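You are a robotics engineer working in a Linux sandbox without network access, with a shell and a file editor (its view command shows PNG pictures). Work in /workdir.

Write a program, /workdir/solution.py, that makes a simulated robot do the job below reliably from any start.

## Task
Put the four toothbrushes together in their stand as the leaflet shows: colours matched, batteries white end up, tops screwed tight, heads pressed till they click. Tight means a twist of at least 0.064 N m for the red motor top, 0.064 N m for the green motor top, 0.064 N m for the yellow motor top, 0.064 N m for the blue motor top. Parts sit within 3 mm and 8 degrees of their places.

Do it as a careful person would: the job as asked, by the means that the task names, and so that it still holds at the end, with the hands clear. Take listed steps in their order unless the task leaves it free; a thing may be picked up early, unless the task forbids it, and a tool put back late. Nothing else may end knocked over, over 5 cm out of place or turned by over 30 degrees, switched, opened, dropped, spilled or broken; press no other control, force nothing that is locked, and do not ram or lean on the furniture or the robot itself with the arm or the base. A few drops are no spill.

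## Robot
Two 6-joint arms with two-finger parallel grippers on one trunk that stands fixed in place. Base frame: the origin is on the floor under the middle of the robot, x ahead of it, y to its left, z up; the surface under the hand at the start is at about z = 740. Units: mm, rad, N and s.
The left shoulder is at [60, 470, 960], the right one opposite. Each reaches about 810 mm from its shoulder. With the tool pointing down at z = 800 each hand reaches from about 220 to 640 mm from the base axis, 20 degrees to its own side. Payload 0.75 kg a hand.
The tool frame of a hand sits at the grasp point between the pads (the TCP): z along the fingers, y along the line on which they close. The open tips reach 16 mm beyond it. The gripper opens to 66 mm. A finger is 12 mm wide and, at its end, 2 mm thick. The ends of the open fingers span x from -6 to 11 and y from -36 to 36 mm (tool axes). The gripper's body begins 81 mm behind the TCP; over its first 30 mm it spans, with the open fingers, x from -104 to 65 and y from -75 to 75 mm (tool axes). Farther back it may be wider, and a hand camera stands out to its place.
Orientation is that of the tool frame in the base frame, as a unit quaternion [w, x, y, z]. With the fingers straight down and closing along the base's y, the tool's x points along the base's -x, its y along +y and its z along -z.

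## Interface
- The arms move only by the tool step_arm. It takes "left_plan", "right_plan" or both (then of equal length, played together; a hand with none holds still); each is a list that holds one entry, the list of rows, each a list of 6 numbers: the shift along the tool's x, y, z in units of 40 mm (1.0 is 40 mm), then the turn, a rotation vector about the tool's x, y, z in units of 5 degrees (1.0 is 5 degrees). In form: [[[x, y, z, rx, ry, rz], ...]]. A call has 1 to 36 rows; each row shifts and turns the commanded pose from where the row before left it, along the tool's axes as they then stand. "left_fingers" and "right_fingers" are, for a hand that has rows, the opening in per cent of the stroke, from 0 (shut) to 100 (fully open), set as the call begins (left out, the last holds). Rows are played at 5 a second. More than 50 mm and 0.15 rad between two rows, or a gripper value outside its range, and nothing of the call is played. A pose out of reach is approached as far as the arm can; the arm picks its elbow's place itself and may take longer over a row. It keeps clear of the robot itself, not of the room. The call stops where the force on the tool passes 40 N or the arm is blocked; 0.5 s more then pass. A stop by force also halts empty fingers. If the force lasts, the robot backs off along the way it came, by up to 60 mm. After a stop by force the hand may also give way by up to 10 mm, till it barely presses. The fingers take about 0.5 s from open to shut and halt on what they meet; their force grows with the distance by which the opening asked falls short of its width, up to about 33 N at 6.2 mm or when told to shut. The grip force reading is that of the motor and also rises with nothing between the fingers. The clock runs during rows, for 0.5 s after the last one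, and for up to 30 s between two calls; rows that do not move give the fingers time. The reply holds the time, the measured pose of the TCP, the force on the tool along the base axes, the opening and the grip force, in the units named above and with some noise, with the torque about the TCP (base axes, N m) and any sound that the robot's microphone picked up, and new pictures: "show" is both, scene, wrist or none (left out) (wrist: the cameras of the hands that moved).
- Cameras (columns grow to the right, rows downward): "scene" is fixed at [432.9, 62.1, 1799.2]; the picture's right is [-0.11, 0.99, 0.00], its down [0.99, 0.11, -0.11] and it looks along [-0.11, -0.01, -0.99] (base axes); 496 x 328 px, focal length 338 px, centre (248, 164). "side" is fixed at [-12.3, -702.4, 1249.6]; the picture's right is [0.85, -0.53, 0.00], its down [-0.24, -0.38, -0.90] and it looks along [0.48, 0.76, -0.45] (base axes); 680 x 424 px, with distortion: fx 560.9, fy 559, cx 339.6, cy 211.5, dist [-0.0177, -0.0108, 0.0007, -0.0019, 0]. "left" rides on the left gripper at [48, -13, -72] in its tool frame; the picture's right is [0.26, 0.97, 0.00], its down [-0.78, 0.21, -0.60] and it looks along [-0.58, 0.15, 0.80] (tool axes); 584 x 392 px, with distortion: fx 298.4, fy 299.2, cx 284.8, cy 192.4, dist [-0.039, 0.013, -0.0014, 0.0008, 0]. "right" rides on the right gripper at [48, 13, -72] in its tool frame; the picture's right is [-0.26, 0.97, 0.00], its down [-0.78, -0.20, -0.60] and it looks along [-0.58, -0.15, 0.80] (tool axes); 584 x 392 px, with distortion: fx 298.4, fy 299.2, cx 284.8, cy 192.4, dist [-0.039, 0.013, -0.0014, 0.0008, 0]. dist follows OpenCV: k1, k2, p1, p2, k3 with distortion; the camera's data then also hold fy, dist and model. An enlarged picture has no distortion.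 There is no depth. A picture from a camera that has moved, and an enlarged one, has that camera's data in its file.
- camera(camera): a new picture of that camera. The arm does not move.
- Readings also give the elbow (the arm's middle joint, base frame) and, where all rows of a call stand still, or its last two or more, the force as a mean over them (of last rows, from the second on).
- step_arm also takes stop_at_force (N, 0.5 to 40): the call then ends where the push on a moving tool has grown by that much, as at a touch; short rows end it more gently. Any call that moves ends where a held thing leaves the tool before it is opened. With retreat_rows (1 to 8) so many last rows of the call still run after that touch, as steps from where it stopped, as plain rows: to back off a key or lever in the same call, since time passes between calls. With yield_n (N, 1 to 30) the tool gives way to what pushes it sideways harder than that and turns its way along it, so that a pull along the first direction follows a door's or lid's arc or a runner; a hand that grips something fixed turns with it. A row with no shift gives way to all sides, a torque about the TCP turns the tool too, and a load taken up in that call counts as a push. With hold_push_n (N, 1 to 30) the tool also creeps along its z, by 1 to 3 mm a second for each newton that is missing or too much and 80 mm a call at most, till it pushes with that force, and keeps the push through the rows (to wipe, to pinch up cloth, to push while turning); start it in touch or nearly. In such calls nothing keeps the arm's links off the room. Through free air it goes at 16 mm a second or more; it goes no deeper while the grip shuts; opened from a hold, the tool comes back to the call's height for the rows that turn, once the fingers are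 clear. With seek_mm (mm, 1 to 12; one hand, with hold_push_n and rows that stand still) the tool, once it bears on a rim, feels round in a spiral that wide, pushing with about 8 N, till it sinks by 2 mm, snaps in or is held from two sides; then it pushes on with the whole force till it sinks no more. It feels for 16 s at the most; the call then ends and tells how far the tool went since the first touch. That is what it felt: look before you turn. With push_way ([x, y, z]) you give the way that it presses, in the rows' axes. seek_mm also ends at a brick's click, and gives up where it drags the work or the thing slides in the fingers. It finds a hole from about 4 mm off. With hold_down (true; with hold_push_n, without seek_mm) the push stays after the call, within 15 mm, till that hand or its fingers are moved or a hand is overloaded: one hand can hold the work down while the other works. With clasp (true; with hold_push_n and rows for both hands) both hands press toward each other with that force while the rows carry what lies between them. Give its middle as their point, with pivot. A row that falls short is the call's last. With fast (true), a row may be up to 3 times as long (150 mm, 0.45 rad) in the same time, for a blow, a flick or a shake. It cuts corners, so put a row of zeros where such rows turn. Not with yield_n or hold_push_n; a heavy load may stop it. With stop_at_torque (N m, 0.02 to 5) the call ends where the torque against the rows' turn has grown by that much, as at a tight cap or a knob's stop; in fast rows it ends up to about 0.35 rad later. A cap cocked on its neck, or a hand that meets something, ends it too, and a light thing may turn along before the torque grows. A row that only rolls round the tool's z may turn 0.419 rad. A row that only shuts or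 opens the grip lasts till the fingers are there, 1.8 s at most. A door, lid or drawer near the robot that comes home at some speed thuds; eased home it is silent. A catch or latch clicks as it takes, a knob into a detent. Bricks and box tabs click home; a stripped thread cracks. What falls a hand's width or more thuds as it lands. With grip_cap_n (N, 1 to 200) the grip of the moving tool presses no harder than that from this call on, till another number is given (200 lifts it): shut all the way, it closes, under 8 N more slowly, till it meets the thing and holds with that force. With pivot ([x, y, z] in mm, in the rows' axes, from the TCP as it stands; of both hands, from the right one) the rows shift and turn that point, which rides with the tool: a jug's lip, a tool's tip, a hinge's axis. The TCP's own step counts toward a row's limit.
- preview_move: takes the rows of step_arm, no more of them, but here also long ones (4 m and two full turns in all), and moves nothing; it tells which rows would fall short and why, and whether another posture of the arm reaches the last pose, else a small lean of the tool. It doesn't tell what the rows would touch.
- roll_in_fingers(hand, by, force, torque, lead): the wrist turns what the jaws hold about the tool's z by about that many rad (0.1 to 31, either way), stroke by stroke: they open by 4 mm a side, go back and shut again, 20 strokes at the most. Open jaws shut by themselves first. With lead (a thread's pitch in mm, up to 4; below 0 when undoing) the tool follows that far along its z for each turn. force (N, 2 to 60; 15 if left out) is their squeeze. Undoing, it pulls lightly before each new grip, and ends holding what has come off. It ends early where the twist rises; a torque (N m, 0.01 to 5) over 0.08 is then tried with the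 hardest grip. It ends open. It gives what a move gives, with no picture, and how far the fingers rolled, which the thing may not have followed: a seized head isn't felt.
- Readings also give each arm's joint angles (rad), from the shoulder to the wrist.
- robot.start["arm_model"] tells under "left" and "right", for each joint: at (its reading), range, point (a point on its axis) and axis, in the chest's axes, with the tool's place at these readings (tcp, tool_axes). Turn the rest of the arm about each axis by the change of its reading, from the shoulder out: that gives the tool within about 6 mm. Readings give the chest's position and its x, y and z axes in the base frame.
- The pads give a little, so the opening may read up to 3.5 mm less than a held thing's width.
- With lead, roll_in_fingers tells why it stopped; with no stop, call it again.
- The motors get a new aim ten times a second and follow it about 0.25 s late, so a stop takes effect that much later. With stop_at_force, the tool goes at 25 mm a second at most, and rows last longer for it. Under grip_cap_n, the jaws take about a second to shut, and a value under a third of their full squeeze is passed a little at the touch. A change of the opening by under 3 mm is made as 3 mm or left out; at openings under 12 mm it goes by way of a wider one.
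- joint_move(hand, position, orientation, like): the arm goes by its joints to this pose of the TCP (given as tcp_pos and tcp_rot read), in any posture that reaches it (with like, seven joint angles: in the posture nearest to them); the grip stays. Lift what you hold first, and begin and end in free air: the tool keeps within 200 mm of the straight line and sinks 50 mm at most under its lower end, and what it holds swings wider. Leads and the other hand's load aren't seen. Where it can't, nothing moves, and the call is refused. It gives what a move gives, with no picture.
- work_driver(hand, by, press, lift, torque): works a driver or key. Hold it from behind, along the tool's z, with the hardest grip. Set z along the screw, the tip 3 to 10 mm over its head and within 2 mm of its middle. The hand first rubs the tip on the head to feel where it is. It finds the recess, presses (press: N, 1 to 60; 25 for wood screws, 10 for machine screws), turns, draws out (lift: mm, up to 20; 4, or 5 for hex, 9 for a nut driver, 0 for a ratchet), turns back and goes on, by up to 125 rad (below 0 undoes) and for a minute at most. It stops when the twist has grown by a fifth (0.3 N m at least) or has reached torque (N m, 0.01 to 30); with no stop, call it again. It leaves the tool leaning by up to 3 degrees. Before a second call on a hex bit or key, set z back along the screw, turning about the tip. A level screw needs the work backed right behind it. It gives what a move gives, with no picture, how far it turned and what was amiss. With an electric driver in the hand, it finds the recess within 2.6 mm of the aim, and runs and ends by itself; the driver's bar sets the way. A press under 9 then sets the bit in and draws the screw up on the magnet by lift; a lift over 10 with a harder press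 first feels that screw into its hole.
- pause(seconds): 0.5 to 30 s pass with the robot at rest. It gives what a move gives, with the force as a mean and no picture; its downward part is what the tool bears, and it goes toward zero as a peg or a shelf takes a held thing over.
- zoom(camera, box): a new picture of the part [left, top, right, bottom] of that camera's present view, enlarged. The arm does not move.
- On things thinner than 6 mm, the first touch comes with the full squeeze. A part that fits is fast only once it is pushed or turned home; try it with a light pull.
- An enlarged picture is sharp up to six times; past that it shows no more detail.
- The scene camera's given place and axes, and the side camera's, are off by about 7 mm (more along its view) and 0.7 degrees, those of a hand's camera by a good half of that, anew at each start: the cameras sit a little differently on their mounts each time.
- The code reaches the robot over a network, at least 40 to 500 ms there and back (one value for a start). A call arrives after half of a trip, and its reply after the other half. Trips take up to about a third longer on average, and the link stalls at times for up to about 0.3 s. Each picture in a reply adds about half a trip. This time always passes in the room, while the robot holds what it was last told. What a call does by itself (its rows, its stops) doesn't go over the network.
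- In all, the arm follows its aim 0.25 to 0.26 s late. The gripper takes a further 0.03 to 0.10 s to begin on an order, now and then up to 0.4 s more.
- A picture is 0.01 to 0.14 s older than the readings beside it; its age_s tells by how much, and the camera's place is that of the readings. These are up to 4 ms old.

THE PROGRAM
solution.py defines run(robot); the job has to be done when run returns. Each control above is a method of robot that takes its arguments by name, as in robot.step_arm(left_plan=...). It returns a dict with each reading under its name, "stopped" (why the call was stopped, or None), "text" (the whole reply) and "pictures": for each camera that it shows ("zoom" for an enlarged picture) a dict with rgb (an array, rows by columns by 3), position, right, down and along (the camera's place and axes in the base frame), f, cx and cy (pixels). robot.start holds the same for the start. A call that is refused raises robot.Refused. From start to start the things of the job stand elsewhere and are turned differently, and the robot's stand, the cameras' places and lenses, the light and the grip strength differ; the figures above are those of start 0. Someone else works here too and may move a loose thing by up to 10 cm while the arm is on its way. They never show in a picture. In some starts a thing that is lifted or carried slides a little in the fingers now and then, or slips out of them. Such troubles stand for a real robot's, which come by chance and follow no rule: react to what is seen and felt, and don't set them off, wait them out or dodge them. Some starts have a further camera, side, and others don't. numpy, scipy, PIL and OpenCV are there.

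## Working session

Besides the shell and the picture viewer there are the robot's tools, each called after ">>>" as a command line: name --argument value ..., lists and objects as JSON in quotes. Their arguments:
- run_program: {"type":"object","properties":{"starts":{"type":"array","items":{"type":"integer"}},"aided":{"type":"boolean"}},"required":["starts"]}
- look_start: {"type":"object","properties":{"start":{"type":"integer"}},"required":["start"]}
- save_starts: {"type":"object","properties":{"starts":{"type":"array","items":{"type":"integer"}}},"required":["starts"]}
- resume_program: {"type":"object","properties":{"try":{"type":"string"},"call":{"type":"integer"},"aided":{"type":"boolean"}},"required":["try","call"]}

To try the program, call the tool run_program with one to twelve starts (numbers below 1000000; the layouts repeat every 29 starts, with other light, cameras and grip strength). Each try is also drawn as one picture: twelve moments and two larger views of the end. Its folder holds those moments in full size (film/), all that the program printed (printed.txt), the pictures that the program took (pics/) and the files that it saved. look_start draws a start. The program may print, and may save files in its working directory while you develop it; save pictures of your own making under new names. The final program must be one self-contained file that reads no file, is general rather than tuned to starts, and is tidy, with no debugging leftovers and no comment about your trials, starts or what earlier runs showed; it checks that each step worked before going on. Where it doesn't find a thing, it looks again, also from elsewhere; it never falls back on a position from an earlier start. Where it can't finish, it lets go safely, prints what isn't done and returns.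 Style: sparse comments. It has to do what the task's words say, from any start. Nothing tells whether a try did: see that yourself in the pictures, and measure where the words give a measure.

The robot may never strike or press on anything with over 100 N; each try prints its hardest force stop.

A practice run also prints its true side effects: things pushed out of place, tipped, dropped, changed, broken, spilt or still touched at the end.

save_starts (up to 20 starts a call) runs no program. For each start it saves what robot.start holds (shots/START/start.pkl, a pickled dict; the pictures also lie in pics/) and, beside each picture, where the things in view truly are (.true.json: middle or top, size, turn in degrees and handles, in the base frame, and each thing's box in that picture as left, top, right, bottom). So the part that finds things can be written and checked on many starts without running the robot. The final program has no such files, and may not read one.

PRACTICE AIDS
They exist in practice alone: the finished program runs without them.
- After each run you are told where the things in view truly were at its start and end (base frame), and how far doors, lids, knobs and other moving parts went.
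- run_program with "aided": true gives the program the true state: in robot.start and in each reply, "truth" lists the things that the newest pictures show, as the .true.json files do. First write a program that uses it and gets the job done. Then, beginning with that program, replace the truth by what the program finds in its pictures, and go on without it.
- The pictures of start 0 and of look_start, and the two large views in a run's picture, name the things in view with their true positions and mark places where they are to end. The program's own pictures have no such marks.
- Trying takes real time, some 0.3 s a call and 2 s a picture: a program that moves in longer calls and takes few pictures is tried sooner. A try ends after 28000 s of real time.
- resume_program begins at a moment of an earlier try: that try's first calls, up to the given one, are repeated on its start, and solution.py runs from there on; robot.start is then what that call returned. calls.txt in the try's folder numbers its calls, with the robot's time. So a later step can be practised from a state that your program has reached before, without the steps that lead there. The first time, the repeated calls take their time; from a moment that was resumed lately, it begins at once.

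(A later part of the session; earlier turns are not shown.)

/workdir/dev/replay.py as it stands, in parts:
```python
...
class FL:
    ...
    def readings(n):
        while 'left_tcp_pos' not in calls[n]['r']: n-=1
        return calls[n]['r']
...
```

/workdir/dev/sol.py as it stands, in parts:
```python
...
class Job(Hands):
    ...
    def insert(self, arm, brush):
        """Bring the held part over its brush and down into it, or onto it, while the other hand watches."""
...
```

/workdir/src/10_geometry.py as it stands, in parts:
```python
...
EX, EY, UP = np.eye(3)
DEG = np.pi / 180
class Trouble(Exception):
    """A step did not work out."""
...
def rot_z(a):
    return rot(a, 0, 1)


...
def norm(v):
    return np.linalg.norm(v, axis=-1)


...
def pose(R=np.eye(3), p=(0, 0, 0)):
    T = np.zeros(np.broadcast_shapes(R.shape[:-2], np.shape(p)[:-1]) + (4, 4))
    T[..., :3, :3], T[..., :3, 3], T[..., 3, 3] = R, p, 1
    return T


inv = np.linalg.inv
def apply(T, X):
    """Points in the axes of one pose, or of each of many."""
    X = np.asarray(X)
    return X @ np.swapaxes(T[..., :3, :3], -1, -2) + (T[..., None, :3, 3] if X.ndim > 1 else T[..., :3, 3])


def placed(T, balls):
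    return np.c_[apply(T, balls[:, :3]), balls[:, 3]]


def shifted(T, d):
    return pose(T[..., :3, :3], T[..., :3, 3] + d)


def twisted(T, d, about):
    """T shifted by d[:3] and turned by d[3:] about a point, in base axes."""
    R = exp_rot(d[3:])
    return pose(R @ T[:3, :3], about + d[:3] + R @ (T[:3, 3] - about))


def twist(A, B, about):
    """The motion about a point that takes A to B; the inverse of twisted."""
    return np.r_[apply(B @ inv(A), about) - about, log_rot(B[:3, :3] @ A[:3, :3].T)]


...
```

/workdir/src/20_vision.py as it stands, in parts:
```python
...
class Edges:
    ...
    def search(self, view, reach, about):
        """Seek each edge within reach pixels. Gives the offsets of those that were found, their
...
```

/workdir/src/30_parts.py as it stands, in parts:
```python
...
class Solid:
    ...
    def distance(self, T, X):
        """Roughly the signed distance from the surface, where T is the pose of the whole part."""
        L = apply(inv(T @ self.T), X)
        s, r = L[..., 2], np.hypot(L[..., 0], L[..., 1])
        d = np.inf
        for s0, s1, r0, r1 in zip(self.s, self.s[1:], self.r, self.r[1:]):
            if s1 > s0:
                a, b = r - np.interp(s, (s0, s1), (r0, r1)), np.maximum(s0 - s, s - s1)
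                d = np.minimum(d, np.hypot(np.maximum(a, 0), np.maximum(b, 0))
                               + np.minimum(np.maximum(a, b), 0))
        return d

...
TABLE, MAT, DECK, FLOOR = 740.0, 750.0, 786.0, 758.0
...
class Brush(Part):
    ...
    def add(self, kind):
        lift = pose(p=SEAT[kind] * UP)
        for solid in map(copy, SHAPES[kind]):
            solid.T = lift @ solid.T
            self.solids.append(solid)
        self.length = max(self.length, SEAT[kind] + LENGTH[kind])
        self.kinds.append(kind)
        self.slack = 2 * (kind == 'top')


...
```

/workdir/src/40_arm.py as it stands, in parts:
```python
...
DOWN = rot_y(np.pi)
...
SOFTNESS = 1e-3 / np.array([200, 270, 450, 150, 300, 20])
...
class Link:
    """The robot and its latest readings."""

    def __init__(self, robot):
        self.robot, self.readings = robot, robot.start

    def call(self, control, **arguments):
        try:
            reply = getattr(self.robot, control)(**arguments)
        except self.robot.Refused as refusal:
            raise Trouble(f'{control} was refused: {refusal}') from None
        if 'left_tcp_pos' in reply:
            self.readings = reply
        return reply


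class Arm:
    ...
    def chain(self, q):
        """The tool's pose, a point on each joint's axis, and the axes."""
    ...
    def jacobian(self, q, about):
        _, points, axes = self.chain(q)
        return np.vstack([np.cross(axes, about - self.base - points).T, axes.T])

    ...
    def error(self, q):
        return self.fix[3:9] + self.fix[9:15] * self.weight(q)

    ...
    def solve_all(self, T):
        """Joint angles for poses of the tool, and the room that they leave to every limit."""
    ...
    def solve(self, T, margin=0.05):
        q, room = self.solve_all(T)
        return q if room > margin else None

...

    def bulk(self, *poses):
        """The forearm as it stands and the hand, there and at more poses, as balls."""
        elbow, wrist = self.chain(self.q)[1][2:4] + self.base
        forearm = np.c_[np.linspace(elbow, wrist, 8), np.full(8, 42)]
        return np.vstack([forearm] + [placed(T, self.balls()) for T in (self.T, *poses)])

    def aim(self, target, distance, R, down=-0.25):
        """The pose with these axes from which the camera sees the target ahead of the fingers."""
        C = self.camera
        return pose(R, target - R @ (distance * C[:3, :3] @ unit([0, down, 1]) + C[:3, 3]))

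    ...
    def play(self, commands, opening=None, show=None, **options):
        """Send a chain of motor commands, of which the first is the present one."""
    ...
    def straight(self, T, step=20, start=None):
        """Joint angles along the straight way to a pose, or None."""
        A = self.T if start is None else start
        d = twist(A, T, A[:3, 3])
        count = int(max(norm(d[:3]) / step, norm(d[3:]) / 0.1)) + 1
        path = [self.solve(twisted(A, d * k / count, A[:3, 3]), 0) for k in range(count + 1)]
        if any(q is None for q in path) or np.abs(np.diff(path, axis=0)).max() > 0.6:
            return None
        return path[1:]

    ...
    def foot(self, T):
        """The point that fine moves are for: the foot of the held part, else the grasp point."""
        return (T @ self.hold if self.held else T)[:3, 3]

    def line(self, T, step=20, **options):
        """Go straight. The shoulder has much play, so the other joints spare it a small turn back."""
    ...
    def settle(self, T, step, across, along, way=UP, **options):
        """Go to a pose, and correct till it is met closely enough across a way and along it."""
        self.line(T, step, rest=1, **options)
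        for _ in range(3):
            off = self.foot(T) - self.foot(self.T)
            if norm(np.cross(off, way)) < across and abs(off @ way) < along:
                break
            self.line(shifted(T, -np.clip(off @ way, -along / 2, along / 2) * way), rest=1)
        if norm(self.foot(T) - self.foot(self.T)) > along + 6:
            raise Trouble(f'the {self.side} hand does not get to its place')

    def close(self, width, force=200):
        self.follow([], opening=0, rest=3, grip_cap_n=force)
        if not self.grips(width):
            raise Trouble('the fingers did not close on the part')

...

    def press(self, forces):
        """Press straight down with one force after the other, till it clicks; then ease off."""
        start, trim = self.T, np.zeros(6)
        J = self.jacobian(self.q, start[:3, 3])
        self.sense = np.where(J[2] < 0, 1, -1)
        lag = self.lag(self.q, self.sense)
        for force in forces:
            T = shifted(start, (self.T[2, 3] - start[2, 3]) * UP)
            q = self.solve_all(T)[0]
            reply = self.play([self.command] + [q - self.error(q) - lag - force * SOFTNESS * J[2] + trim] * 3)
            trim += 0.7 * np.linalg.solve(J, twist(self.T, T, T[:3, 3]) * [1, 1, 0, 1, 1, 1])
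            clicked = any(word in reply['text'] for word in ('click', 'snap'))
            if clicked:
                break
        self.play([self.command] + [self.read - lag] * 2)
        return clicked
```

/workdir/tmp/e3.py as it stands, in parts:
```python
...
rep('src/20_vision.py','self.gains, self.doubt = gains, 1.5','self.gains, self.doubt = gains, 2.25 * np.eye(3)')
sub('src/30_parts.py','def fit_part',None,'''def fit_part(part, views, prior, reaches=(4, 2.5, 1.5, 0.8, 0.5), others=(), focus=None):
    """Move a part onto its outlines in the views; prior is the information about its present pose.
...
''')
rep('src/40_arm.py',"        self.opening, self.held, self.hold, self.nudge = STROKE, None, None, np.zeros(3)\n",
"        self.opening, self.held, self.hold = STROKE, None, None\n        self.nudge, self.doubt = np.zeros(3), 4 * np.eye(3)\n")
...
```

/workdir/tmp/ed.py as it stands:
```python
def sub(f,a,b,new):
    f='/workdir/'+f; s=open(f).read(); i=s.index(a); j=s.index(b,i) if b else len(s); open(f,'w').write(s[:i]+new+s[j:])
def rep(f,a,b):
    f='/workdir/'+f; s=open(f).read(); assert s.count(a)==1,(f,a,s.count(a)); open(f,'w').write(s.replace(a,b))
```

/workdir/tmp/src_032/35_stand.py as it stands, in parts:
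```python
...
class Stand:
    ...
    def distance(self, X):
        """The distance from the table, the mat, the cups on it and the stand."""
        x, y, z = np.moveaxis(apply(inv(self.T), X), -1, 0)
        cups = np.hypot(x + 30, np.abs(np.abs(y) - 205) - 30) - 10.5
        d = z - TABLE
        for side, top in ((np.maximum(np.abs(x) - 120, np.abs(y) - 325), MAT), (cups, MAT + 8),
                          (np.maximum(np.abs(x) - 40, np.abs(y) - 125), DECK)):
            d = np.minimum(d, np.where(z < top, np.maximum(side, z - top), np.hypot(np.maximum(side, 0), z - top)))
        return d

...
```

```bash
cd /workdir && cat src/50_finding.py && cat tmp/ed.py && cat dev/replay.py && cat dev/hs.py | head -40
```

```text
# ---------------------------------------------------------------- finding things

def grid(x, y, spacing):
    return np.mgrid[x[0]:x[1]:spacing, y[0]:y[1]:spacing, 0:1].reshape(3, -1).T


def around(point, radius, spacing):
    return grid(*(point[:2, None] + [-radius, radius]), spacing)


class Evidence:
    """The colours that some views show beside the things that are known."""

    def __init__(self, views, known=()):
        self.views, self.free, self.layers = views, [], {}
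        for view in views:
            mask = view.hidden.copy()
            for thing in known:
                thing.paint(view, mask, 1)
            self.free.append(np.float32(mask == 0))

    def share(self, name, middles, offsets, normals=None):
        """For each middle, the share of the points around it that are seen in a colour."""
        total = np.zeros((len(middles), 2))
        for k, view in enumerate(self.views):
            inside = np.flatnonzero(view.frames(view.project(middles), -view.f * norm(offsets).max() / 300))
            if (k, name) not in self.layers:
                self.layers[k, name] = cv2.merge([self.free[k] * view.map(name), self.free[k]])
            for chunk in np.array_split(inside, len(inside) // 20000 + 1) if len(inside) else ():
                v = (np.float32((middles[chunk] - view.eye) @ view.T[:3, :3])[:, None]
                     + np.float32(offsets @ view.T[:3, :3]))
                uv = v[..., :2] * (view.f / np.maximum(v[..., 2:], 1)) + view.centre
                seen = cv2.remap(self.layers[k, name], np.float32(uv), None, cv2.INTER_NEAREST)
                weight = np.ones(seen.shape[:2]) if normals is None else 2 * ramp(
                    unit(view.eye - middles[chunk]) @ normals.T, 0.1, 0.4)
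                total[chunk] += (weight[:, None] @ seen)[:, 0] / len(offsets)
        return total[:, 0] / (total[:, 1] + 0.15 * np.sqrt(len(self.views)) + len(self.views) / 30)


class Leaflet:
    """The leaflet that leans back behind the mat; its pose is that of its lower edge."""
    HALF, BACK, HIGH = 210, 145, 262

    def __init__(self, views, stand):
        evidence, best = Evidence(views, [stand]), -1
        spots = apply(stand.T, grid((125, 300), (-250, 250), 5)) + (TABLE + 5) * UP
        slope = unit([self.BACK, 0, self.HIGH])
        for yaw in np.arange(-20, 21, 4) * DEG:
            R = stand.T[:3, :3] @ rot_z(yaw)
            inner, outer = (np.array([y * EY + d * slope for y in np.linspace(-190, 190, 7)] + [
                side * (self.HALF - d) * EY + t * slope for side in (-1, 1) for t in (20, 60, 110, 170)]) @ R.T
                for d in (6, -12))
            score = evidence.share('light', spots, inner) - evidence.share('light', spots, outer)
            if score.max() > best:
                best, self.T = score.max(), pose(R, spots[score.argmax()])

    def distance(self, X):
        L = apply(inv(self.T), X)
        return np.max([L @ unit([-self.HIGH, 0, self.BACK]), np.abs(L[..., 1]) - self.HALF,
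                       L[..., 2] - self.HIGH, -L[..., 0]], 0) - 4

    def paint(self, view, mask, grow=0):
        if apply(inv(self.T), view.eye) @ [-self.HIGH, 0, self.BACK] < 0:
            view.paint(mask, apply(self.T, [[t * self.BACK, y * self.HALF, t * self.HIGH]
                                            for t in (0, 1) for y in (-1, 1)]), grow)


def cloth_outline(view):
    """The patches in the colours of the towel and the shirt that are too large to be parts."""
    outline = np.zeros_like(view.hidden)
    for name, breadth in (('towel', 10), ('shirt', 3)):
        mask = np.uint8(cv2.blur(view.map(name), (7, 7)) > 0.4) & (view.hidden == 0)
        for contour in cv2.findContours(mask, cv2.RETR_EXTERNAL, cv2.CHAIN_APPROX_SIMPLE)[0]:
            scale = view.f / view.depth(view.cast(contour.mean((0, 1)), MAT + 30))
            if cv2.contourArea(contour) > 1500 * scale ** 2:
                patch = cv2.drawContours(0 * mask, [cv2.convexHull(contour) if name == 'shirt' else contour], 0, 1, -1)
                cut = not view.shows(contour[:, 0] + np.array([[[4, 4]], [[-4, -4]]]), 0).all()
                if distance_transform_edt(patch).max() > (2 if cut else 3) * breadth * scale:
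                    outline |= cv2.dilate(patch, np.ones((5, 5), np.uint8))
    return outline


class Cloths:
    """The space that the towel and the shirt take up, carved from their outlines."""
    CELL, CORNER, SIZE = 8, np.array([150, -700, TABLE + 4]), (88, 184, 24)

    def __init__(self, views):
        X = self.CORNER + self.CELL * np.moveaxis(np.indices(self.SIZE), 0, -1)
        seen, outlined, tinted, towel = np.zeros((4,) + self.SIZE)
        for view in views:
            uv, outline = view.project(X), cloth_outline(view)
            visible, tint = view.shows(uv), cv2.blur(view.map('towel') + view.map('shirt'), (9, 9)) > 0.2
            seen, outlined = seen + visible, outlined + visible * view.at(outline, uv)
            tinted += visible * view.at(outline | tint, uv)
            towel += visible * view.at(view.map('towel') - view.map('shirt'), uv)
            view.hidden |= outline
        solid = np.cumprod((tinted > 0.65 * seen) & (outlined > 0.2 * seen)
                           & (X[..., 2] < TABLE + np.where(towel > 0, 105, 40)), 2)
        solid[-1, -1, -1] = 1
        self.field = self.CELL * distance_transform_edt(1 - solid)

    def distance(self, X):
        cells = np.clip(np.round((X - self.CORNER) / self.CELL), 0, np.subtract(self.SIZE, 1)).astype(int)
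        return self.field[cells[..., 0], cells[..., 1], cells[..., 2]]


def rests(kind):
    """The ways in which a part can rest, and how likely each is."""
    yaws = rot_z(np.arange(0, 360, 15) * DEG)
    lying = yaws @ rot_y(np.pi / 2)
    ways = {'head': [(yaws[::2], 1)] + [(lying[::2] @ rot_z(a * DEG), 0.6) for a in (0, 110, 250)],
            'ring': [(yaws[:1], 1), (lying[:12:2], 0.85), (yaws[::2] @ rot_y(50 * DEG), 0.8)],
            'top': [(yaws[:1], 1), (lying, 1)]}.get(kind, [(yaws[:1], 1), (lying, 1), ([DOWN], 0.7)])
    return [(R, odds) for group, odds in ways for R in group]


def guesses(part, evidence, spots, stand):
    """Poses of rest at the spots that explain the colours in the views, the best first."""
    X, normals, names = part.surface()
    found, likely, hull = [], {}, part.hull()
    spots = spots + np.outer(stand.ground(spots), UP)
    for R, odds in rests(part.kind):
        low, high = (hull @ R[2]).min(), (hull @ R[2]).max()
        # the lower flank of a standing part mirrors the table
        true_colour = (X @ R[2] > low + 0.4 * (high - low)) | (names == 'white') | (high - low < 40)
        key = X[true_colour & (names == part.colour)].mean(0)
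        height = key @ R[2] - low
        level = round(height / 4)
        if level not in likely:
            out = np.vstack([circle(0, 1, count=4)[0], [UP] if height < 20 else np.zeros((0, 3))])
            score = evidence.share(part.colour, spots + height * UP, 4 * out, out)
            best = np.argsort(-score)[:300]
            likely[level] = spots[best[score[best] > 0.1]]
        middles, score = likely[level] + height * UP, 1
        for name in set(names):
            own = true_colour & (names == name)
            share = evidence.share(name, middles, (X[own] - key) @ R.T, normals[own] @ R.T)
            score = score * share ** (1 if name == part.colour else 0.5)
        found += [(odds * score[k], odds, pose(R, middles[k] - R @ key)) for k in np.argsort(-score)[:25]]
    return sorted(found, key=lambda guess: -guess[0])


def resting(part, shift, lift):
    """What is known of a part that rests somewhere near its present pose."""
    lean = 0.3 if abs(part.axis[2]) > 0.99 else 8
    return certainty([shift, shift, lift, lean, lean, 15])


def search(kind, colour, views, spots, stand, others, known=()):
    """The part that the views show best at one of the spots, or None."""
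    evidence = Evidence(views, [stand, *others, *known])
    best, tried = (None, 0.1), []
    for score, odds, T in guesses(Part(kind, colour, np.eye(4)), evidence, spots, stand):
        part = Part(kind, colour, T)
        if len(tried) == (6 if kind != 'ring' else 10) or np.sqrt(score * odds) < best[1]:
            break
        if any(norm(part.middle - p) < 12 and part.axis @ a > 0.85 for p, a in tried):
            continue
        tried.append((part.middle, part.axis))
        sharp = [view.f / norm(view.eye - part.middle) * view.shows(view.project(part.hull())).mean() ** 2
                 for view in views]
        clear = [views[k] for k in np.argsort(sharp)[::-1][:4] if sharp[k] > 0.1]
        share = fit_part(part, clear, resting(part, 5, 2), (5, 3, 2, 1.2), others) if clear else 0
        if np.sqrt(score * odds) * share > best[1]:
            best = (part, np.sqrt(score * odds) * share)
    return best[0]


def slides(arm, views, others):
    """Poses between the fingers that explain the colours in the views, the best first."""
    part, evidence, found = arm.held, Evidence(views, others), []
    X, normals, names = part.surface()
    X, pad = X - part.length / 2 * UP, apply(arm.T, 9 * UP)
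    for tip in np.arange(-96, 97, 12) * DEG:
        R = arm.T[:3, :3] @ rot_y(tip) @ arm.hold[:3, :3]
        reach = np.array([WIDTH[part.kind] / 2 + 3, part.length / 2 + 6])
        steps = grid(*np.c_[-reach, reach], 2.5)
        middles = pad + steps[:, :2] @ [np.cross(arm.T[:3, 1], R[:, 2]), R[:, 2]]
        score = np.prod([evidence.share(name, middles, X[names == name] @ R.T, normals[names == name] @ R.T)
                         for name in set(names)], 0)
        found += [(score[k], pose(R, middles[k] - part.length / 2 * R[:, 2])) for k in np.argsort(-score)[[0, 6]]]
    return [T for _, T in sorted(found, key=lambda guess: -guess[0])[:8]]
def sub(f,a,b,new):
    f='/workdir/'+f; s=open(f).read(); i=s.index(a); j=s.index(b,i) if b else len(s); open(f,'w').write(s[:i]+new+s[j:])
def rep(f,a,b):
    f='/workdir/'+f; s=open(f).read(); assert s.count(a)==1,(f,a,s.count(a)); open(f,'w').write(s.replace(a,b))
import sys; sys.path.insert(0,'/workdir/dev')
from util import *
import re,collections
class FL:
    def call(self,c,**k): return dict(pictures={'zoom':self.q.pop(0)})
def vec(s): return np.array(s.split(),float)
OUT=[]
def go(run,verbose):
    L=load(run); txt=open(run+'/log.txt').read(); calls={x['n']:x for x in L if x['kind']=='call'}
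    snaps=sorted(int(f.split('_')[-1][:-4]) for f in glob.glob(run+'/state_*.pkl')); job=None
    pic=lambda n:loadpic(run+'/pics/'+calls[n]['file'])
    def readings(n):
        while 'left_tcp_pos' not in calls[n]['r']: n-=1
        return calls[n]['r']
    for i,x in enumerate(L):
        if not(x['kind']=='fit' and x['tag']=='held' and L[i-1]['kind']=='fit' and L[i-1]['tag']=='held'): continue
        n=x['n']; first='zoom' not in x['file']; p=x['parts'][0]
        if first:
            job=Job.__new__(Job); job.__dict__.update(pickle.load(open(f'{run}/state_{max(s for s in snaps if s<n)}.pkl','rb')))
            fl=FL(); job.link=job.eyes.link=fl; fl.readings=readings(n)
            vs=[y for y in L[:i] if y['kind']=='view'][-2:]; views={}
            for a in job.arms: a.link=fl; a.held=None
            for y in vs:
                a=job.arms[y['side']=='right']; a.fix=y['fix']; a.nudge=np.zeros(3); a.refresh(); a.correct(y['tool'][:3,3]-a.T[:3,3]); a.doubt=(.5 if y['located'] else 4)*np.eye(3)
            for y in vs:
                a=job.arms[y['side']=='right']; job.eyes.gains[a.side]=y['gains']; v=job.eyes.plain_view(a,loadpic(run+'/'+y['file'])); v.T=y['T']; views[a]=v
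            arm=a; m=re.search(rf'\[{n} \d+s\] +held \w+ foot \[(.*?)\] turn \[(.*?)\]',txt)
            T=pose(exp_rot(-vec(m[2])*DEG)@p.T[:3,:3],p.T[:3,3]-vec(m[1])-(L[i-1]['T']-vs[1]['T'])[:3,3])
            brush=min(job.world.brushes.values(),key=lambda b:norm((b.foot-T[:3,3])[:2]))
            c=[q for q in job.world.parts if q.kind==p.kind and q.colour==p.colour] or [Part(p.kind,p.colour,T)]
            m=re.findall(r'\[(\d+) .*measure .*TRUE \[(.*?)\]',txt); m=[a for a in m if int(a[0])<n]
            part=min(c,key=lambda q:norm(q.middle-vec(m[-1][1].replace(',',' ')))) if m else c[0]
            arm.held,arm.hold=part,inv(arm.T)@T; arm.refresh()
        else:
            fl.readings=readings(n); fl.q=[pic(n-1),pic(n)]; views=None
            for a in job.arms: a.refresh()
        S=[]; _f=sol.fit_part
        def f(pt,vs,*a,**k): r=_f(pt,vs,*a,**k); S.append((round(float(r),2),vs)); return r
        sol.fit_part=f
        try: seen=job.sight(arm,brush,views)
        except Trouble: continue
        finally: sol.fit_part=_f
        ts=(calls[n]['r'].get('truth') or [])+(calls[n-1]['r'].get('truth') or []); p=arm.held
        h=[t for t in ts if t['name']==brush.colour+' brush handle']; c=[t for t in ts if p.kind in t['name'] and h and norm(np.subtract(t['centre'],h[0]['centre'])[:2])<25 and t['centre'][2]>835]
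        e=np.full(4,np.nan)
        if h and c and h[0]['centre'][2]<=799:
            d=(p.middle-brush.foot-40*UP)-(np.array(c[0]['centre'])-h[0]['centre']); los=unit((x['T'][:3,3]-brush.foot)*[1,1,0]); e=np.r_[d@los,d@np.cross(UP,los),d[2],angle(p.axis,UP)/DEG-c[0]['tilt']]
        OUT.append((p.kind,first,e,seen,S[-1][0],len(S)))
        if verbose and p.kind in verbose: print(run[-3:],n,p.kind[:3],'F' if first else ' ',int(seen),e.round(1),[s[0] for s in S][:4],len(S))
        if os.environ.get('BEAR') and p.kind in verbose and not first:
            m=n+1; out=[]
            while m in calls and calls[m]['name']=='step_arm' and arm.side+'_plan' in calls[m]['kw'] and m<n+14:
                fl.readings=calls[m]['r']; arm.refresh(); kw=calls[m]['kw']
                if 'hold_push_n' in kw or 'snap' in calls[m]['r']['text'] or (m+1 in calls and 'hold_push_n' in calls[m+1]['kw']): out.append(('seek' if 'seek_mm' in kw else 'bear' if 'hold_push_n' in kw else 'SNAP' if 'snap' in calls[m]['r']['text'] else 'pre')+str((p.point(0)-brush.foot).round(1)))
                m+=1
            print('   B',run[-3:],n,round(float(S[-1][0]),2),*out)
        if os.environ.get('SHOW') and str(n) in os.environ['SHOW'].split(): IM.extend(showfit(v,[p]+[brush]*bool(brush.solids)) for v in S[-1][1])
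IM=[]
for run in sorted(glob.glob('/workdir/runs/'+sys.argv[1]+('' if 'start' in sys.argv[1] else '*'))): go(run,sys.argv[2:] )
for k in sorted({o[:2] for o in OUT}):
    o=[o for o in OUT if o[:2]==k]; v=np.array([a[2] for a in o]); v=v[~np.isnan(v[:,0])]
    print(k,len(o),'seen',sum(a[3] for a in o),'searched',sum(a[5]>3 for a in o),*(('median',np.median(v,0).round(1),'p80',np.percentile(abs(v),80,axis=0).round(1),'max',abs(v).max(0).round(1)) if len(v) else ()))
if IM:
    IM=[cv2.resize(i,(438,294),interpolation=cv2.INTER_AREA) for i in IM]; IM+=[0*IM[0]]*(-len(IM)%4); cv2.imwrite('/workdir/tmp/m.png',np.vstack([np.hstack(IM[i:i+4]) for i in range(0,len(IM),4)]))
import sys,glob,re
for run in sorted(glob.glob('/workdir/runs/'+sys.argv[1]+'*')):
    out=[];on=False
    for l in open(run+'/log.txt'):
        m=re.match(r'\[(\d+) \d+s\]\s*(.*)',l)
        if not m: continue
        n,t=m[1],m[2]
        if t.startswith('=== '):
            on=('MOUNT '+sys.argv[2]) in t
            if on: out.append(f'\n {n} {t.split()[3][:1].upper()}:')
        if not on: continue
        y=re.search(r' t(\d+) y(-?\d+)',t); y=f't{y[1]}y{y[2]}' if y else ''
        if t.startswith('plan'): p=re.search(r'(left|right) cost (\S+) take (\S+) give (\S+).*tip s (\S+)',t); s=f'{p[1][0]}{p[3]}/{p[4]}s{float(p[5]):.0f}'+('S' if 'STAGE' in t else ''); (out[-1]==s or (len(out)>1 and out[-2]==s)) or out.append(s)
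        if t.startswith('measure'): out.append('M'+re.search(r'\] \[(\S+?)[,\]]',t)[1][1:]+'')
        if t.startswith('held'):
            L=re.findall(r'\[([^\[\]]*)\]',t); out.append(f"h{t.split()[1][0]}{max([float(x) for x in L[2].split(',') if x] or [0]):.2f}{y}@{n}".replace('0.','.',1))
        if t.startswith('bear'): out.append('b'+('s' if re.match(r'bear \S+ 3',t) else '')+re.findall(r'(\d+\.\d*) *\] F',t)[0])
        if t.startswith('press'): out.append('P'+t.split()[1][0]+re.findall(r'(-?\d+\.\d*) *\]',t)[0])
        if t.startswith('inspect'): out.append(f"I{t.split()[2 if sys.argv[2] in('head','battery') else 3][0]}{y}")
        if t.startswith('PRINT'): out.append('!'+t[-22:])
    if out: print(run[-3:],' '.join(out))
```

```bash
cd /workdir && cat runs/033_*/log.txt | grep -E '\] +>' | sed -E 's/^\[[0-9]+ [0-9]+s\] +> //; s/[0-9]+(\.[0-9]+)?/N/g' | sort | uniq -c | sort -rn | head -20; python3 dev/hs.py 033 head | cut -c1-900 | head -40
```

```text
     19 ['the left tool went since the first touch: [N, -N, -N]']
     16 ['the left tool went since the first touch: [N, N, -N]']
     15 ['heard: snap']
     10 ['the right tool went since the first touch: [-N, -N, -N]']
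      9 ['the left tool went since the first touch: [-N, N, -N]']
      9 ['left hand out of reach, approached as far as the arm can: row N (row N: the arm would meet the other arm; short by N mm and N rad)']
      6 ['the right tool went since the first touch: [N, -N, -N]']
      5 ['the left tool went since the first touch: [N, N, -N]', 'stopped in row N (left hand): it sank and bears again, or is held from two sides; the commanded pose is now the measured one']
      5 ['the left tool went since the first touch: [-N, -N, -N]']
      4 ['the right tool went since the first touch: [-N, N, N]']
      4 ['the left tool went since the first touch: [N, -N, -N]', 'stopped in row N (left hand): it sank and bears again, or is held from two sides; the commanded pose is now the measured one']
      3 ['the right tool went since the first touch: [N, N, -N]']
      3 ['the right tool went since the first touch: [N, -N, N]']
      3 ['the left tool went since the first touch: [-N, N, N]']
      3 ['stopped in row N (left hand): the force on the tool passed its limit at N N (the readings are from after the stop); the commanded pose is now the mea']
      3 ['heard: thud']
      2 ['the right tool went since the first touch: [N, N, N]']
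      2 ['the right tool went since the first touch: [-N, N, -N]']
      2 ['the right tool went since the first touch: [-N, -N, N]']
      2 ['the left tool went since the first touch: [N, -N, N]']
117 
 749 B: r10/10s10 M.92 hT.41t0y-90@761 hT.39t0y-90@764 b145.7 PT-24.2 ITt0y-90 l10/10s10 
 781 R: M.89 l10/10s10 hT.47t1y-88@796 hT.53t0y-92@799 b143.6 PT-9. ITt1y-93 l20/20s10 
 812 G: M.59 l20/20s10 hT.41t0y-92@824 hT.53t2y-104@827 b149.2 bs148.9 hT.51t2y-101@839 b148.8 bs148.6 hT.41t1y-104@849 hT.41t3y-121@853 b146.3 PF-35.4 IFt1y-94 !d is not in its place. 
 876 G: r30/30s11 M.61 hF.29t1y-90@911 hT.46t1y-90@914 b149.2 bs149.6 hT.45t3y-90@927 b149.4 bs149.5 hT.40t4y-79@938 hF.35t4y-73@942 b149.8 bs149.6 hF.35t4y-73@953 b134.7 PF-0.8 IFt0y-94 !d is not in its place. 
 976 G: r50/50s12 !d is not where it was. 
 1018 G: r-10/-10s10S !d is not where it was. 
 1039 G: r50/50s12 !d is not where it was. 
 1080 G: r0/0s10S !d is not where it was. !tep failed every time. !he yellow brush: head. !the green brush: head.
118 
 717 B: r10/10s10 M.92 hT.42t0y-90@728 hT.37t0y-90@731 b146.5 ! now the measured one. hF.34t0y-90@748 hF.28t0y-90@749 b16.4 
 754 B: r30/30s11 !d is not where it was. 
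 755 B: r60/60s14 M.17 r70/70s15 hF.34t0y-90@788 hF.28t0y-90@791 !t seen in the fingers. hT.67t0y-90@794 hT.63t0y-90@795 b9.7 
 800 B: r-90/-90s16 M.09 r70/70s15 M.17 r60/60s14 hT.63t0y-90@812 hT.60t0y-90@815 b148.5 bs148.4 hT.64t0y-90@825 b149.6 bs149.7 hT.60t0y-90@833 hT.61t0y-90@837 b148.6 bs148.8 hT.66t0y-90@848 b148.4 bs148.6 hF.34t0y-90@857 hF.35t0y-90@860 !t seen in the fingers. hF.26t0y-90@863 hF.35t0y-90@864 b2. 
 869 B: r30/30s13 M.7 r30/30s11 hT.37t0y-90@881 hT.43t0y-90@884 b143.8 PT-10.2 ITt0y-90 !d is not in its place. 
 899 B: r-50/-50s12 M.73 PF-3.8 ITt0y-90 l0/0s10 
 921 R: M.2 l0/0s10 hF.33t1y-92@931 hT.49t0y-92@934 b145.7 PT-10.7 ITt1y-78 !d is not in its place. 
 945 R: l20/20s10 M.63 PF-5.2 ITt1y-93 l10/10s10 
 971 G: M.24 l10/10s10 hT.45t1y-90@982 hT.52t1y-90@985 b145. PT-9.8 ITt0y-87 r20/20s10 
 999 Y: M.72 r20/20s10 hT.36t0y-87@1011 hT.44t0y-87@1014 b148.6 bs148.3 hT.45t0y-87@1026 b149.4 bs149.4 hT.41t0y-87@1036 hF.34t0y-87@1040 b148.6 bs148.6 hF.33t0y-87@1052 b148.5 bs148.1 hT.42t0y-87@1060 hT.45t0y-87@1064 b144.5 PF-0.9 IFt0y-87 !d is not in its place. 
 1090 Y: r40/40s12 !d is not where it was. 
 1113 Y: r40/40s12 !d is not where it was. 
 1135 Y: r40/40s12 !d is not where it was. 
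 1199 Y:
120 
 860 B: r10/10s10 M.91 hF.35t0y-90@873 hF.33t0y-90@876 !t seen in the fingers. hT.58t0y-90@879 hT.57t0y-90@880 b15.3 
 885 B: r30/30s11 !d is not where it was. 
 886 B: r30/30s11 !d is not where it was. 
 908 B: r30/30s11 !d is not where it was. 
 930 B: r30/30s11 !d is not where it was. 
 973 B: r30/30s11 !d is not where it was. !tep failed every time. ! the blue brush: head. !he yellow brush: head. !the green brush: head. !n the red brush: head.
121 
 726 B: r10/10s10 !d is not where it was. 
 728 B: r20/20s10 !d is not where it was. 
 749 B: r10/10s10 M.92 hT.38t1y-91@782 hT.39t1y-87@785 b143. PT-8.1 ITt0y-85 r60/60s14 
 800 R: M.17 r60/60s14 hT.59t1y-87@809 hT.56t1y-90@812 b149.6 bs150. hT.52t1y-90@821 b144.8 PT-10. ITt1y-87 l0/0s10 
 855 G: M.91 l0/0s10 hT.47t0y-90@867 hT.59t2y-90@870 b142.8 PT-8.4 ITt1y-92 r30/30s11 
 882 Y: !d is not where it was. 
 884 Y: r30/30s11 !d is not where it was. 
 905 Y: r60/60s14S !d is not where it was. 
```

```bash
cd /workdir && cp -r src tmp/src_ctx9 && cat > tmp/e1.py <<'EOF'
import sys; sys.path.insert(0,'/workdir/tmp')
from ed import *
A='src/40_arm.py'
rep(A,'''    """The robot and its latest readings."""

    def __init__(self, robot):
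        self.robot, self.readings = robot, robot.start
''','''    """The robot, its latest readings, and whether a click has been heard."""

    def __init__(self, robot):
        self.robot, self.readings, self.clicked = robot, robot.start, False
''')
rep(A,'''            self.readings = reply
        return reply
''','''            self.readings = reply
        self.clicked = self.clicked or bool(re.search('heard:.*(snap|click)', reply['text']))
        return reply
''')
sub(A,'    def bulk(self','    def aim(','''    def bulk(self, *poses):
        """The forearm and the hand as balls, as they stand and at more poses."""
        balls = []
        for T in (self.T, *poses):
            elbow, wrist = self.chain(self.solve_all(T)[0])[1][2:4] + self.base
            balls += [np.c_[np.linspace(elbow, wrist, 8), np.full(8, 42)], placed(T, self.balls())]
        return np.vstack(balls)

''')
rep(A,"self.solve(twisted(A, d * k / count, A[:3, 3]), 0) for","self.solve(twisted(A, d * k / count, A[:3, 3]), -0.05) for")
sub(A,"        for _ in range(3):\n            off = self.foot(T)","    def close(",'''        for count in range(7):
            off = self.foot(T) - self.foot(self.T)
            if norm(np.cross(off, way)) < across and abs(off @ way) < along or count > 2 and norm(off) < along + 6:
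                return
            self.line(shifted(T, -np.clip(off @ way, -along / 2, along / 2) * way), rest=1)
        raise Trouble(f'the {self.side} hand does not get to its place')

''')
sub(A,"    def press(self",None,'''    def press(self, forces, depth):
        """Press straight down with one force after the other, till it clicks or has sunk by a depth; then ease off."""
        start, trim = self.T, np.zeros(6)
        J = self.jacobian(self.q, start[:3, 3])
        self.sense = np.where(J[2] < 0, 1, -1)
        lag = self.lag(self.q, self.sense)
        for force in forces:
            if self.link.clicked or start[2, 3] - self.T[2, 3] > depth:
                break
            T = shifted(start, (self.T[2, 3] - start[2, 3]) * UP)
            q = self.solve_all(T)[0]
            try:
                self.play([self.command] + [q - self.error(q) - lag - force * SOFTNESS * J[2] + trim] * 3)
            except Trouble:
                break
            trim += 0.7 * np.linalg.solve(J, twist(self.T, T, T[:3, 3]) * [1, 1, 0, 1, 1, 1])
        self.play([self.command] + [self.read - lag] * 2)
''')
P='src/30_parts.py'
rep(P,'''    def distance(self, X):
        return np.min([solid.distance(self.T, X)''','''    def twins(self):
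        """The part in the other poses in which it looks much the same."""
        turns = {'handle': [pose(DOWN, 70 * UP)], 'head': pose(rot_z(np.array([-20, 20]) * DEG))}
        return [self.at(self.T @ turn) for turn in turns.get(self.kind, ())]

    def at(self, T):
        moved = copy(self)
        moved.T = T
        return moved

    def distance(self, X):
        return np.min([solid.distance(self.T, X)''')
rep(P,"            solid.T = lift @ solid.T\n","            solid.T, solid.colours = lift @ solid.T, [colour or 'white' for colour in solid.colours]\n")
S='src/35_stand.py'
sub(S,'        """The distance from the table, the mat, the cups','            d = np.minimum(d,','''        """The distance from the table, the mat, the cups and pins on it, and the stand."""
        x, y, z = np.moveaxis(apply(inv(self.T), X), -1, 0)
        cups, pins = (np.hypot(x - row, np.abs(np.abs(y) - 205) - 30) - r for row, r in ((-30, 10.5), (88, 2)))
        d = z - TABLE
        for side, top in ((np.maximum(np.abs(x) - 120, np.abs(y) - 325), MAT), (cups, MAT + 8), (pins, MAT + 13),
                          (np.maximum(np.abs(x) - 40, np.abs(y) - 125), DECK)):
''')
EOF
python3 tmp/e1.py; head -20 src/10_geometry.py; grep -n "def " src/10_geometry.py; sed -n 1,200p src/20_vision.py
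```

```text
"""Assemble four toothbrushes in their stand with two soft arms and their cameras.

The stand serves as the calibration target for arms and cameras. Parts are found by colour and
measured by fitting their outlines. Lengths are in mm; poses are 4x4 matrices in the base frame.
"""
from collections import namedtuple
from copy import copy
from itertools import product

import cv2
import numpy as np
from scipy.ndimage import distance_transform_edt
from scipy.linalg import block_diag
from scipy.spatial.transform import Rotation

cv2.setNumThreads(1)
EX, EY, UP = np.eye(3)
DEG = np.pi / 180


27:def rot(a, i, j):
36:def rot_x(a):
40:def rot_y(a):
44:def rot_z(a):
48:def exp_rot(v):
52:def log_rot(R):
56:def norm(v):
60:def unit(v):
65:def dot(a, b):
69:def pose(R=np.eye(3), p=(0, 0, 0)):
78:def apply(T, X):
84:def placed(T, balls):
88:def shifted(T, d):
92:def twisted(T, d, about):
98:def twist(A, B, about):
103:def turn_onto(a, b):
111:def angle(a, b):
115:def certainty(sigmas, axes=np.eye(3)):
121:def ramp(x, lo, hi):


# ---------------------------------------------------------------- pictures

# hue, half width of the hue band, least saturation
HUES = {'red': (1, 12, 0.5), 'green': (132, 28, 0.36), 'blue': (222, 17, 0.42),
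        'yellow': (48, 9, 0.52), 'purple': (270, 26, 0.3), 'cyan': (196, 22, 0.2),
        'towel': (44, 8, 0.6), 'shirt': (182, 28, 0.2)}
TINTS = {'red': (1, -0.8, -0.2), 'green': (-0.8, 1, -0.2), 'blue': (-0.7, -0.3, 1),
         'yellow': (0, 1, -1), 'purple': (0, -1, 1), 'cyan': (-1.5, 0.5, 1),
         'light': (0, 0.2, 0.8), 'dark': (-0.4, -0.4, -0.2)}


def shade(rgb, name):
    """A measure that is higher on things of this colour than on their usual backgrounds."""
    if name == 'vivid':
        return 1 - rgb.min(-1) / (rgb.max(-1) + 0.03)
    return np.log(np.maximum(rgb, 0) + 0.04) @ np.float32(TINTS[name])


def contrast(inner, outer, name):
    """How well the colours on the two sides of an edge suit a thing of this colour. Pale things may be
    lighter or darker than what lies behind them."""
    if name not in ('white', 'cyan'):
        return ramp(shade(inner, name) - shade(outer, name), 0.04, 0.25)
    tone = np.log(np.maximum(inner, 0) + 0.04) - np.log(np.maximum(outer, 0) + 0.04)
    differs = np.maximum(ramp(np.ptp(tone, axis=-1), 0.04, 0.2), 0.7 * ramp(np.abs(tone.mean(-1)), 0.05, 0.25))
    chroma = np.ptp(inner, axis=-1) / (inner.max(-1) + 0.04)
    suits = ramp(chroma, 0.25, 0.15) if name == 'white' else ramp(shade(inner, 'cyan'), 0.05, 0.25)
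    return differs * suits * ramp(inner.max(-1), -0.05, 0.18)


class View:
    """An undistorted picture, the pose of its camera and maps of the colours in it."""

    def __init__(self, picture, gains):
        rgb = picture['rgb']
        self.f = picture['f']
        self.centre = np.array([picture['cx'], picture['cy']]) - 0.5
        self.size = np.array(rgb.shape[1::-1])
        if 'dist' in picture:
            ideal = np.array([[self.f, 0, self.centre[0]], [0, self.f, self.centre[1]], [0, 0, 1]])
            real = ideal.copy()
            real[1, 1] = picture['fy']
            grid = cv2.initUndistortRectifyMap(real, np.array(picture['dist'], float), None, ideal,
                                               rgb.shape[1::-1], cv2.CV_32FC1)
            rgb = cv2.remap(rgb, *grid, cv2.INTER_CUBIC, borderMode=cv2.BORDER_REPLICATE)
        self.rgb = cv2.GaussianBlur(rgb.astype(np.float32), (0, 0), 0.7) * np.float32(gains / 255)
        self.T = self.given = camera_pose(picture)
        self.gains, self.doubt = gains, 2.25 * np.eye(3)
        self.hidden = np.zeros(rgb.shape[:2], np.uint8)
        self.maps, self.slip, self.share = {}, np.zeros(3), 0

    @property
    def eye(self):
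        return self.T[:3, 3]

    def balance(self, grey):
        self.gains = self.gains * grey.mean() / grey
        self.rgb, self.maps = self.rgb * np.float32(grey.mean() / grey), {}

    def map(self, name):
        if name not in self.maps:
            hue, sat, val = cv2.split(cv2.cvtColor(self.rgb, cv2.COLOR_RGB2HSV))
            if name in ('light', 'white'):
                m = ramp(sat, 0.24, 0.14) * ramp(val, 0.18, 0.28)
            else:
                middle, width, least = HUES[name]
                off = np.abs((hue - middle + 180) % 360 - 180)
                m = (ramp(off, width + 2.5, width - 2.5) * ramp(sat, least - 0.07, least + 0.07)
                     * ramp(val, 0.11, 0.16))
            self.maps[name] = m.astype(np.float32)
        return self.maps[name]

    def depth(self, X):
        return (X - self.eye) @ self.T[:3, 2]

    def project(self, X):
        v = (X - self.eye) @ self.T[:3, :3]
        return np.clip(v[..., :2] / np.maximum(v[..., 2:], 1) * self.f + self.centre, -9999, 9999)

    def cast(self, uv, z):
        """The points at height z that these pixels show."""
        ray = np.insert((np.asarray(uv) - self.centre) / self.f, 2, 1, -1) @ self.T[:3, :3].T
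        return self.eye + ray * (z - self.eye[2]) / np.minimum(ray[..., 2:], -1e-3)

    def frames(self, uv, margin):
        return ((uv > margin) & (uv < self.size - 1 - margin)).all(-1)

    def shows(self, uv, margin=3):
        return self.frames(uv, margin) & (self.at(self.hidden, uv) == 0)

    def at(self, image, uv):
        x, y = np.moveaxis(np.clip(uv + 0.5, 0, self.size - 1).astype(int), -1, 0)
        return image[y, x]

    def paint(self, mask, X, grow=0):
        """Fill the convex outline of the points X in a mask."""
        X = X[self.depth(X) > 4]
        if len(X) > 2:
            hull = cv2.convexHull(np.round(self.project(X) * 8).astype(np.int32))
            cv2.fillConvexPoly(mask, hull, 1, shift=3)
            if grow:
                cv2.polylines(mask, [hull], True, 1, int(2 * grow + 1), shift=3)


def camera_pose(picture):
    U, _, V = np.linalg.svd(np.array([picture['right'], picture['down'], picture['along']]).T)
    return pose(U @ V, picture['position'])


def sample(image, uv):
    return cv2.remap(image, uv.astype(np.float32), None, cv2.INTER_LINEAR,
                     borderMode=cv2.BORDER_REPLICATE)


class Edges:
    """Points on a model's edges: place, direction of the edge, the way out, the map inside."""

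    def __init__(self, pieces):
        pieces = [(X, t, out, np.full(len(X), name, 'U8')) for X, t, out, name in pieces]
        self.X, self.along, self.out, self.name = (
            np.concatenate([np.broadcast_to(p[k], p[0].shape) if k < 3 else p[k] for p in pieces])
            for k in range(4))

    def keep(self, chosen):
        self.X, self.along = self.X[chosen], self.along[chosen]
        self.out, self.name = self.out[chosen], self.name[chosen]
        return self

    def normals(self, eye):
        m = unit(np.cross(self.along, self.X - eye))
        return m * np.where(dot(m, self.out) < 0, -1, 1)[:, None]

    def search(self, view, reach, about):
        """Seek each edge within reach pixels. Gives the offsets of those that were found, their
        change with a twist of the model, and the number that should have been seen."""
        self.keep(view.shows(view.project(self.X), 4) & (view.depth(self.X) > 20))
        if not len(self.X):
            return np.zeros(0), np.zeros((0, 6)), 0
        uv, m = view.project(self.X), self.normals(view.eye)
        n = m @ view.T[:3, :2]
        scale = view.f / view.depth(self.X) / norm(n)
        n = unit(n)
        deep = int(np.clip(1.5 * scale.mean(), 3, 10))
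        t = np.arange(-int(reach) - deep, int(reach) + 4.0)
        lines = uv[:, None] + t[:, None] * n[:, None]
        beside = n[:, None, ::-1] * [1.5, -1.5]
        C = sum(sample(view.rgb, lines + k * beside) for k in (-1, 0, 1)) / 3
        inner = np.mean([C[:, deep - k:-3 - k] for k in range(2, deep + 1)], 0)
        outer = (C[:, deep + 2:-1] + C[:, deep + 3:]) / 2
        step = np.sqrt(norm(C[:, deep + 1:-2] - C[:, deep - 1:-4]))
        for name in set(self.name):
            step[self.name == name] *= contrast(inner[self.name == name], outer[self.name == name], name)
        t = t[deep:-3]
        offset = t[np.argmax(step * np.exp(-0.3 * (t / reach) ** 2), 1)]
        for _ in range(2):
            across = offset[:, None] + np.arange(-2.5, 2.6, 0.5)
            C = sample(view.rgb, uv[:, None] + across[..., None] * n[:, None])
            inner, outer = C[:, :1], C[:, -1:]
            share = dot(C - outer, inner - outer) / (dot(inner - outer, inner - outer) + 1e-9)
            offset = offset + np.clip(np.clip(share, 0, 1).sum(1) / 2 - 2.75, -1, 1)
        found = (step.max(1) > 0.15) & view.shows(uv + offset[:, None] * n, 4)
        J = np.c_[m, np.cross(self.X - about, m)] * scale[:, None]
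        return offset[found], J[found], len(uv)


def circle(centre, radius, axes=np.eye(3), count=24):
    a = (np.arange(count) + 0.5) * 2 * np.pi / count
    out = np.outer(np.cos(a), axes[:, 0]) + np.outer(np.sin(a), axes[:, 1])
    return centre + radius * out, np.cross(axes[:, 2], out), out


def rectangle(T, x0, x1, y0, y1, z, spacing):
    sides = []
    corners = np.array([[x0, y0, z], [x1, y0, z], [x1, y1, z], [x0, y1, z]], float)
    for a, b in zip(corners, np.roll(corners, -1, 0)):
        t = np.linspace(0, 1, int(norm(b - a) / spacing) + 3)[1:-1, None]
        along = unit(b - a)
        sides.append((apply(T, a + t * (b - a)), T[:3, :3] @ along, T[:3, :3] @ np.cross(along, UP)))
    return sides


def robust(offset, spread):
    return (1 + (offset / spread) ** 2) ** -2.0
```

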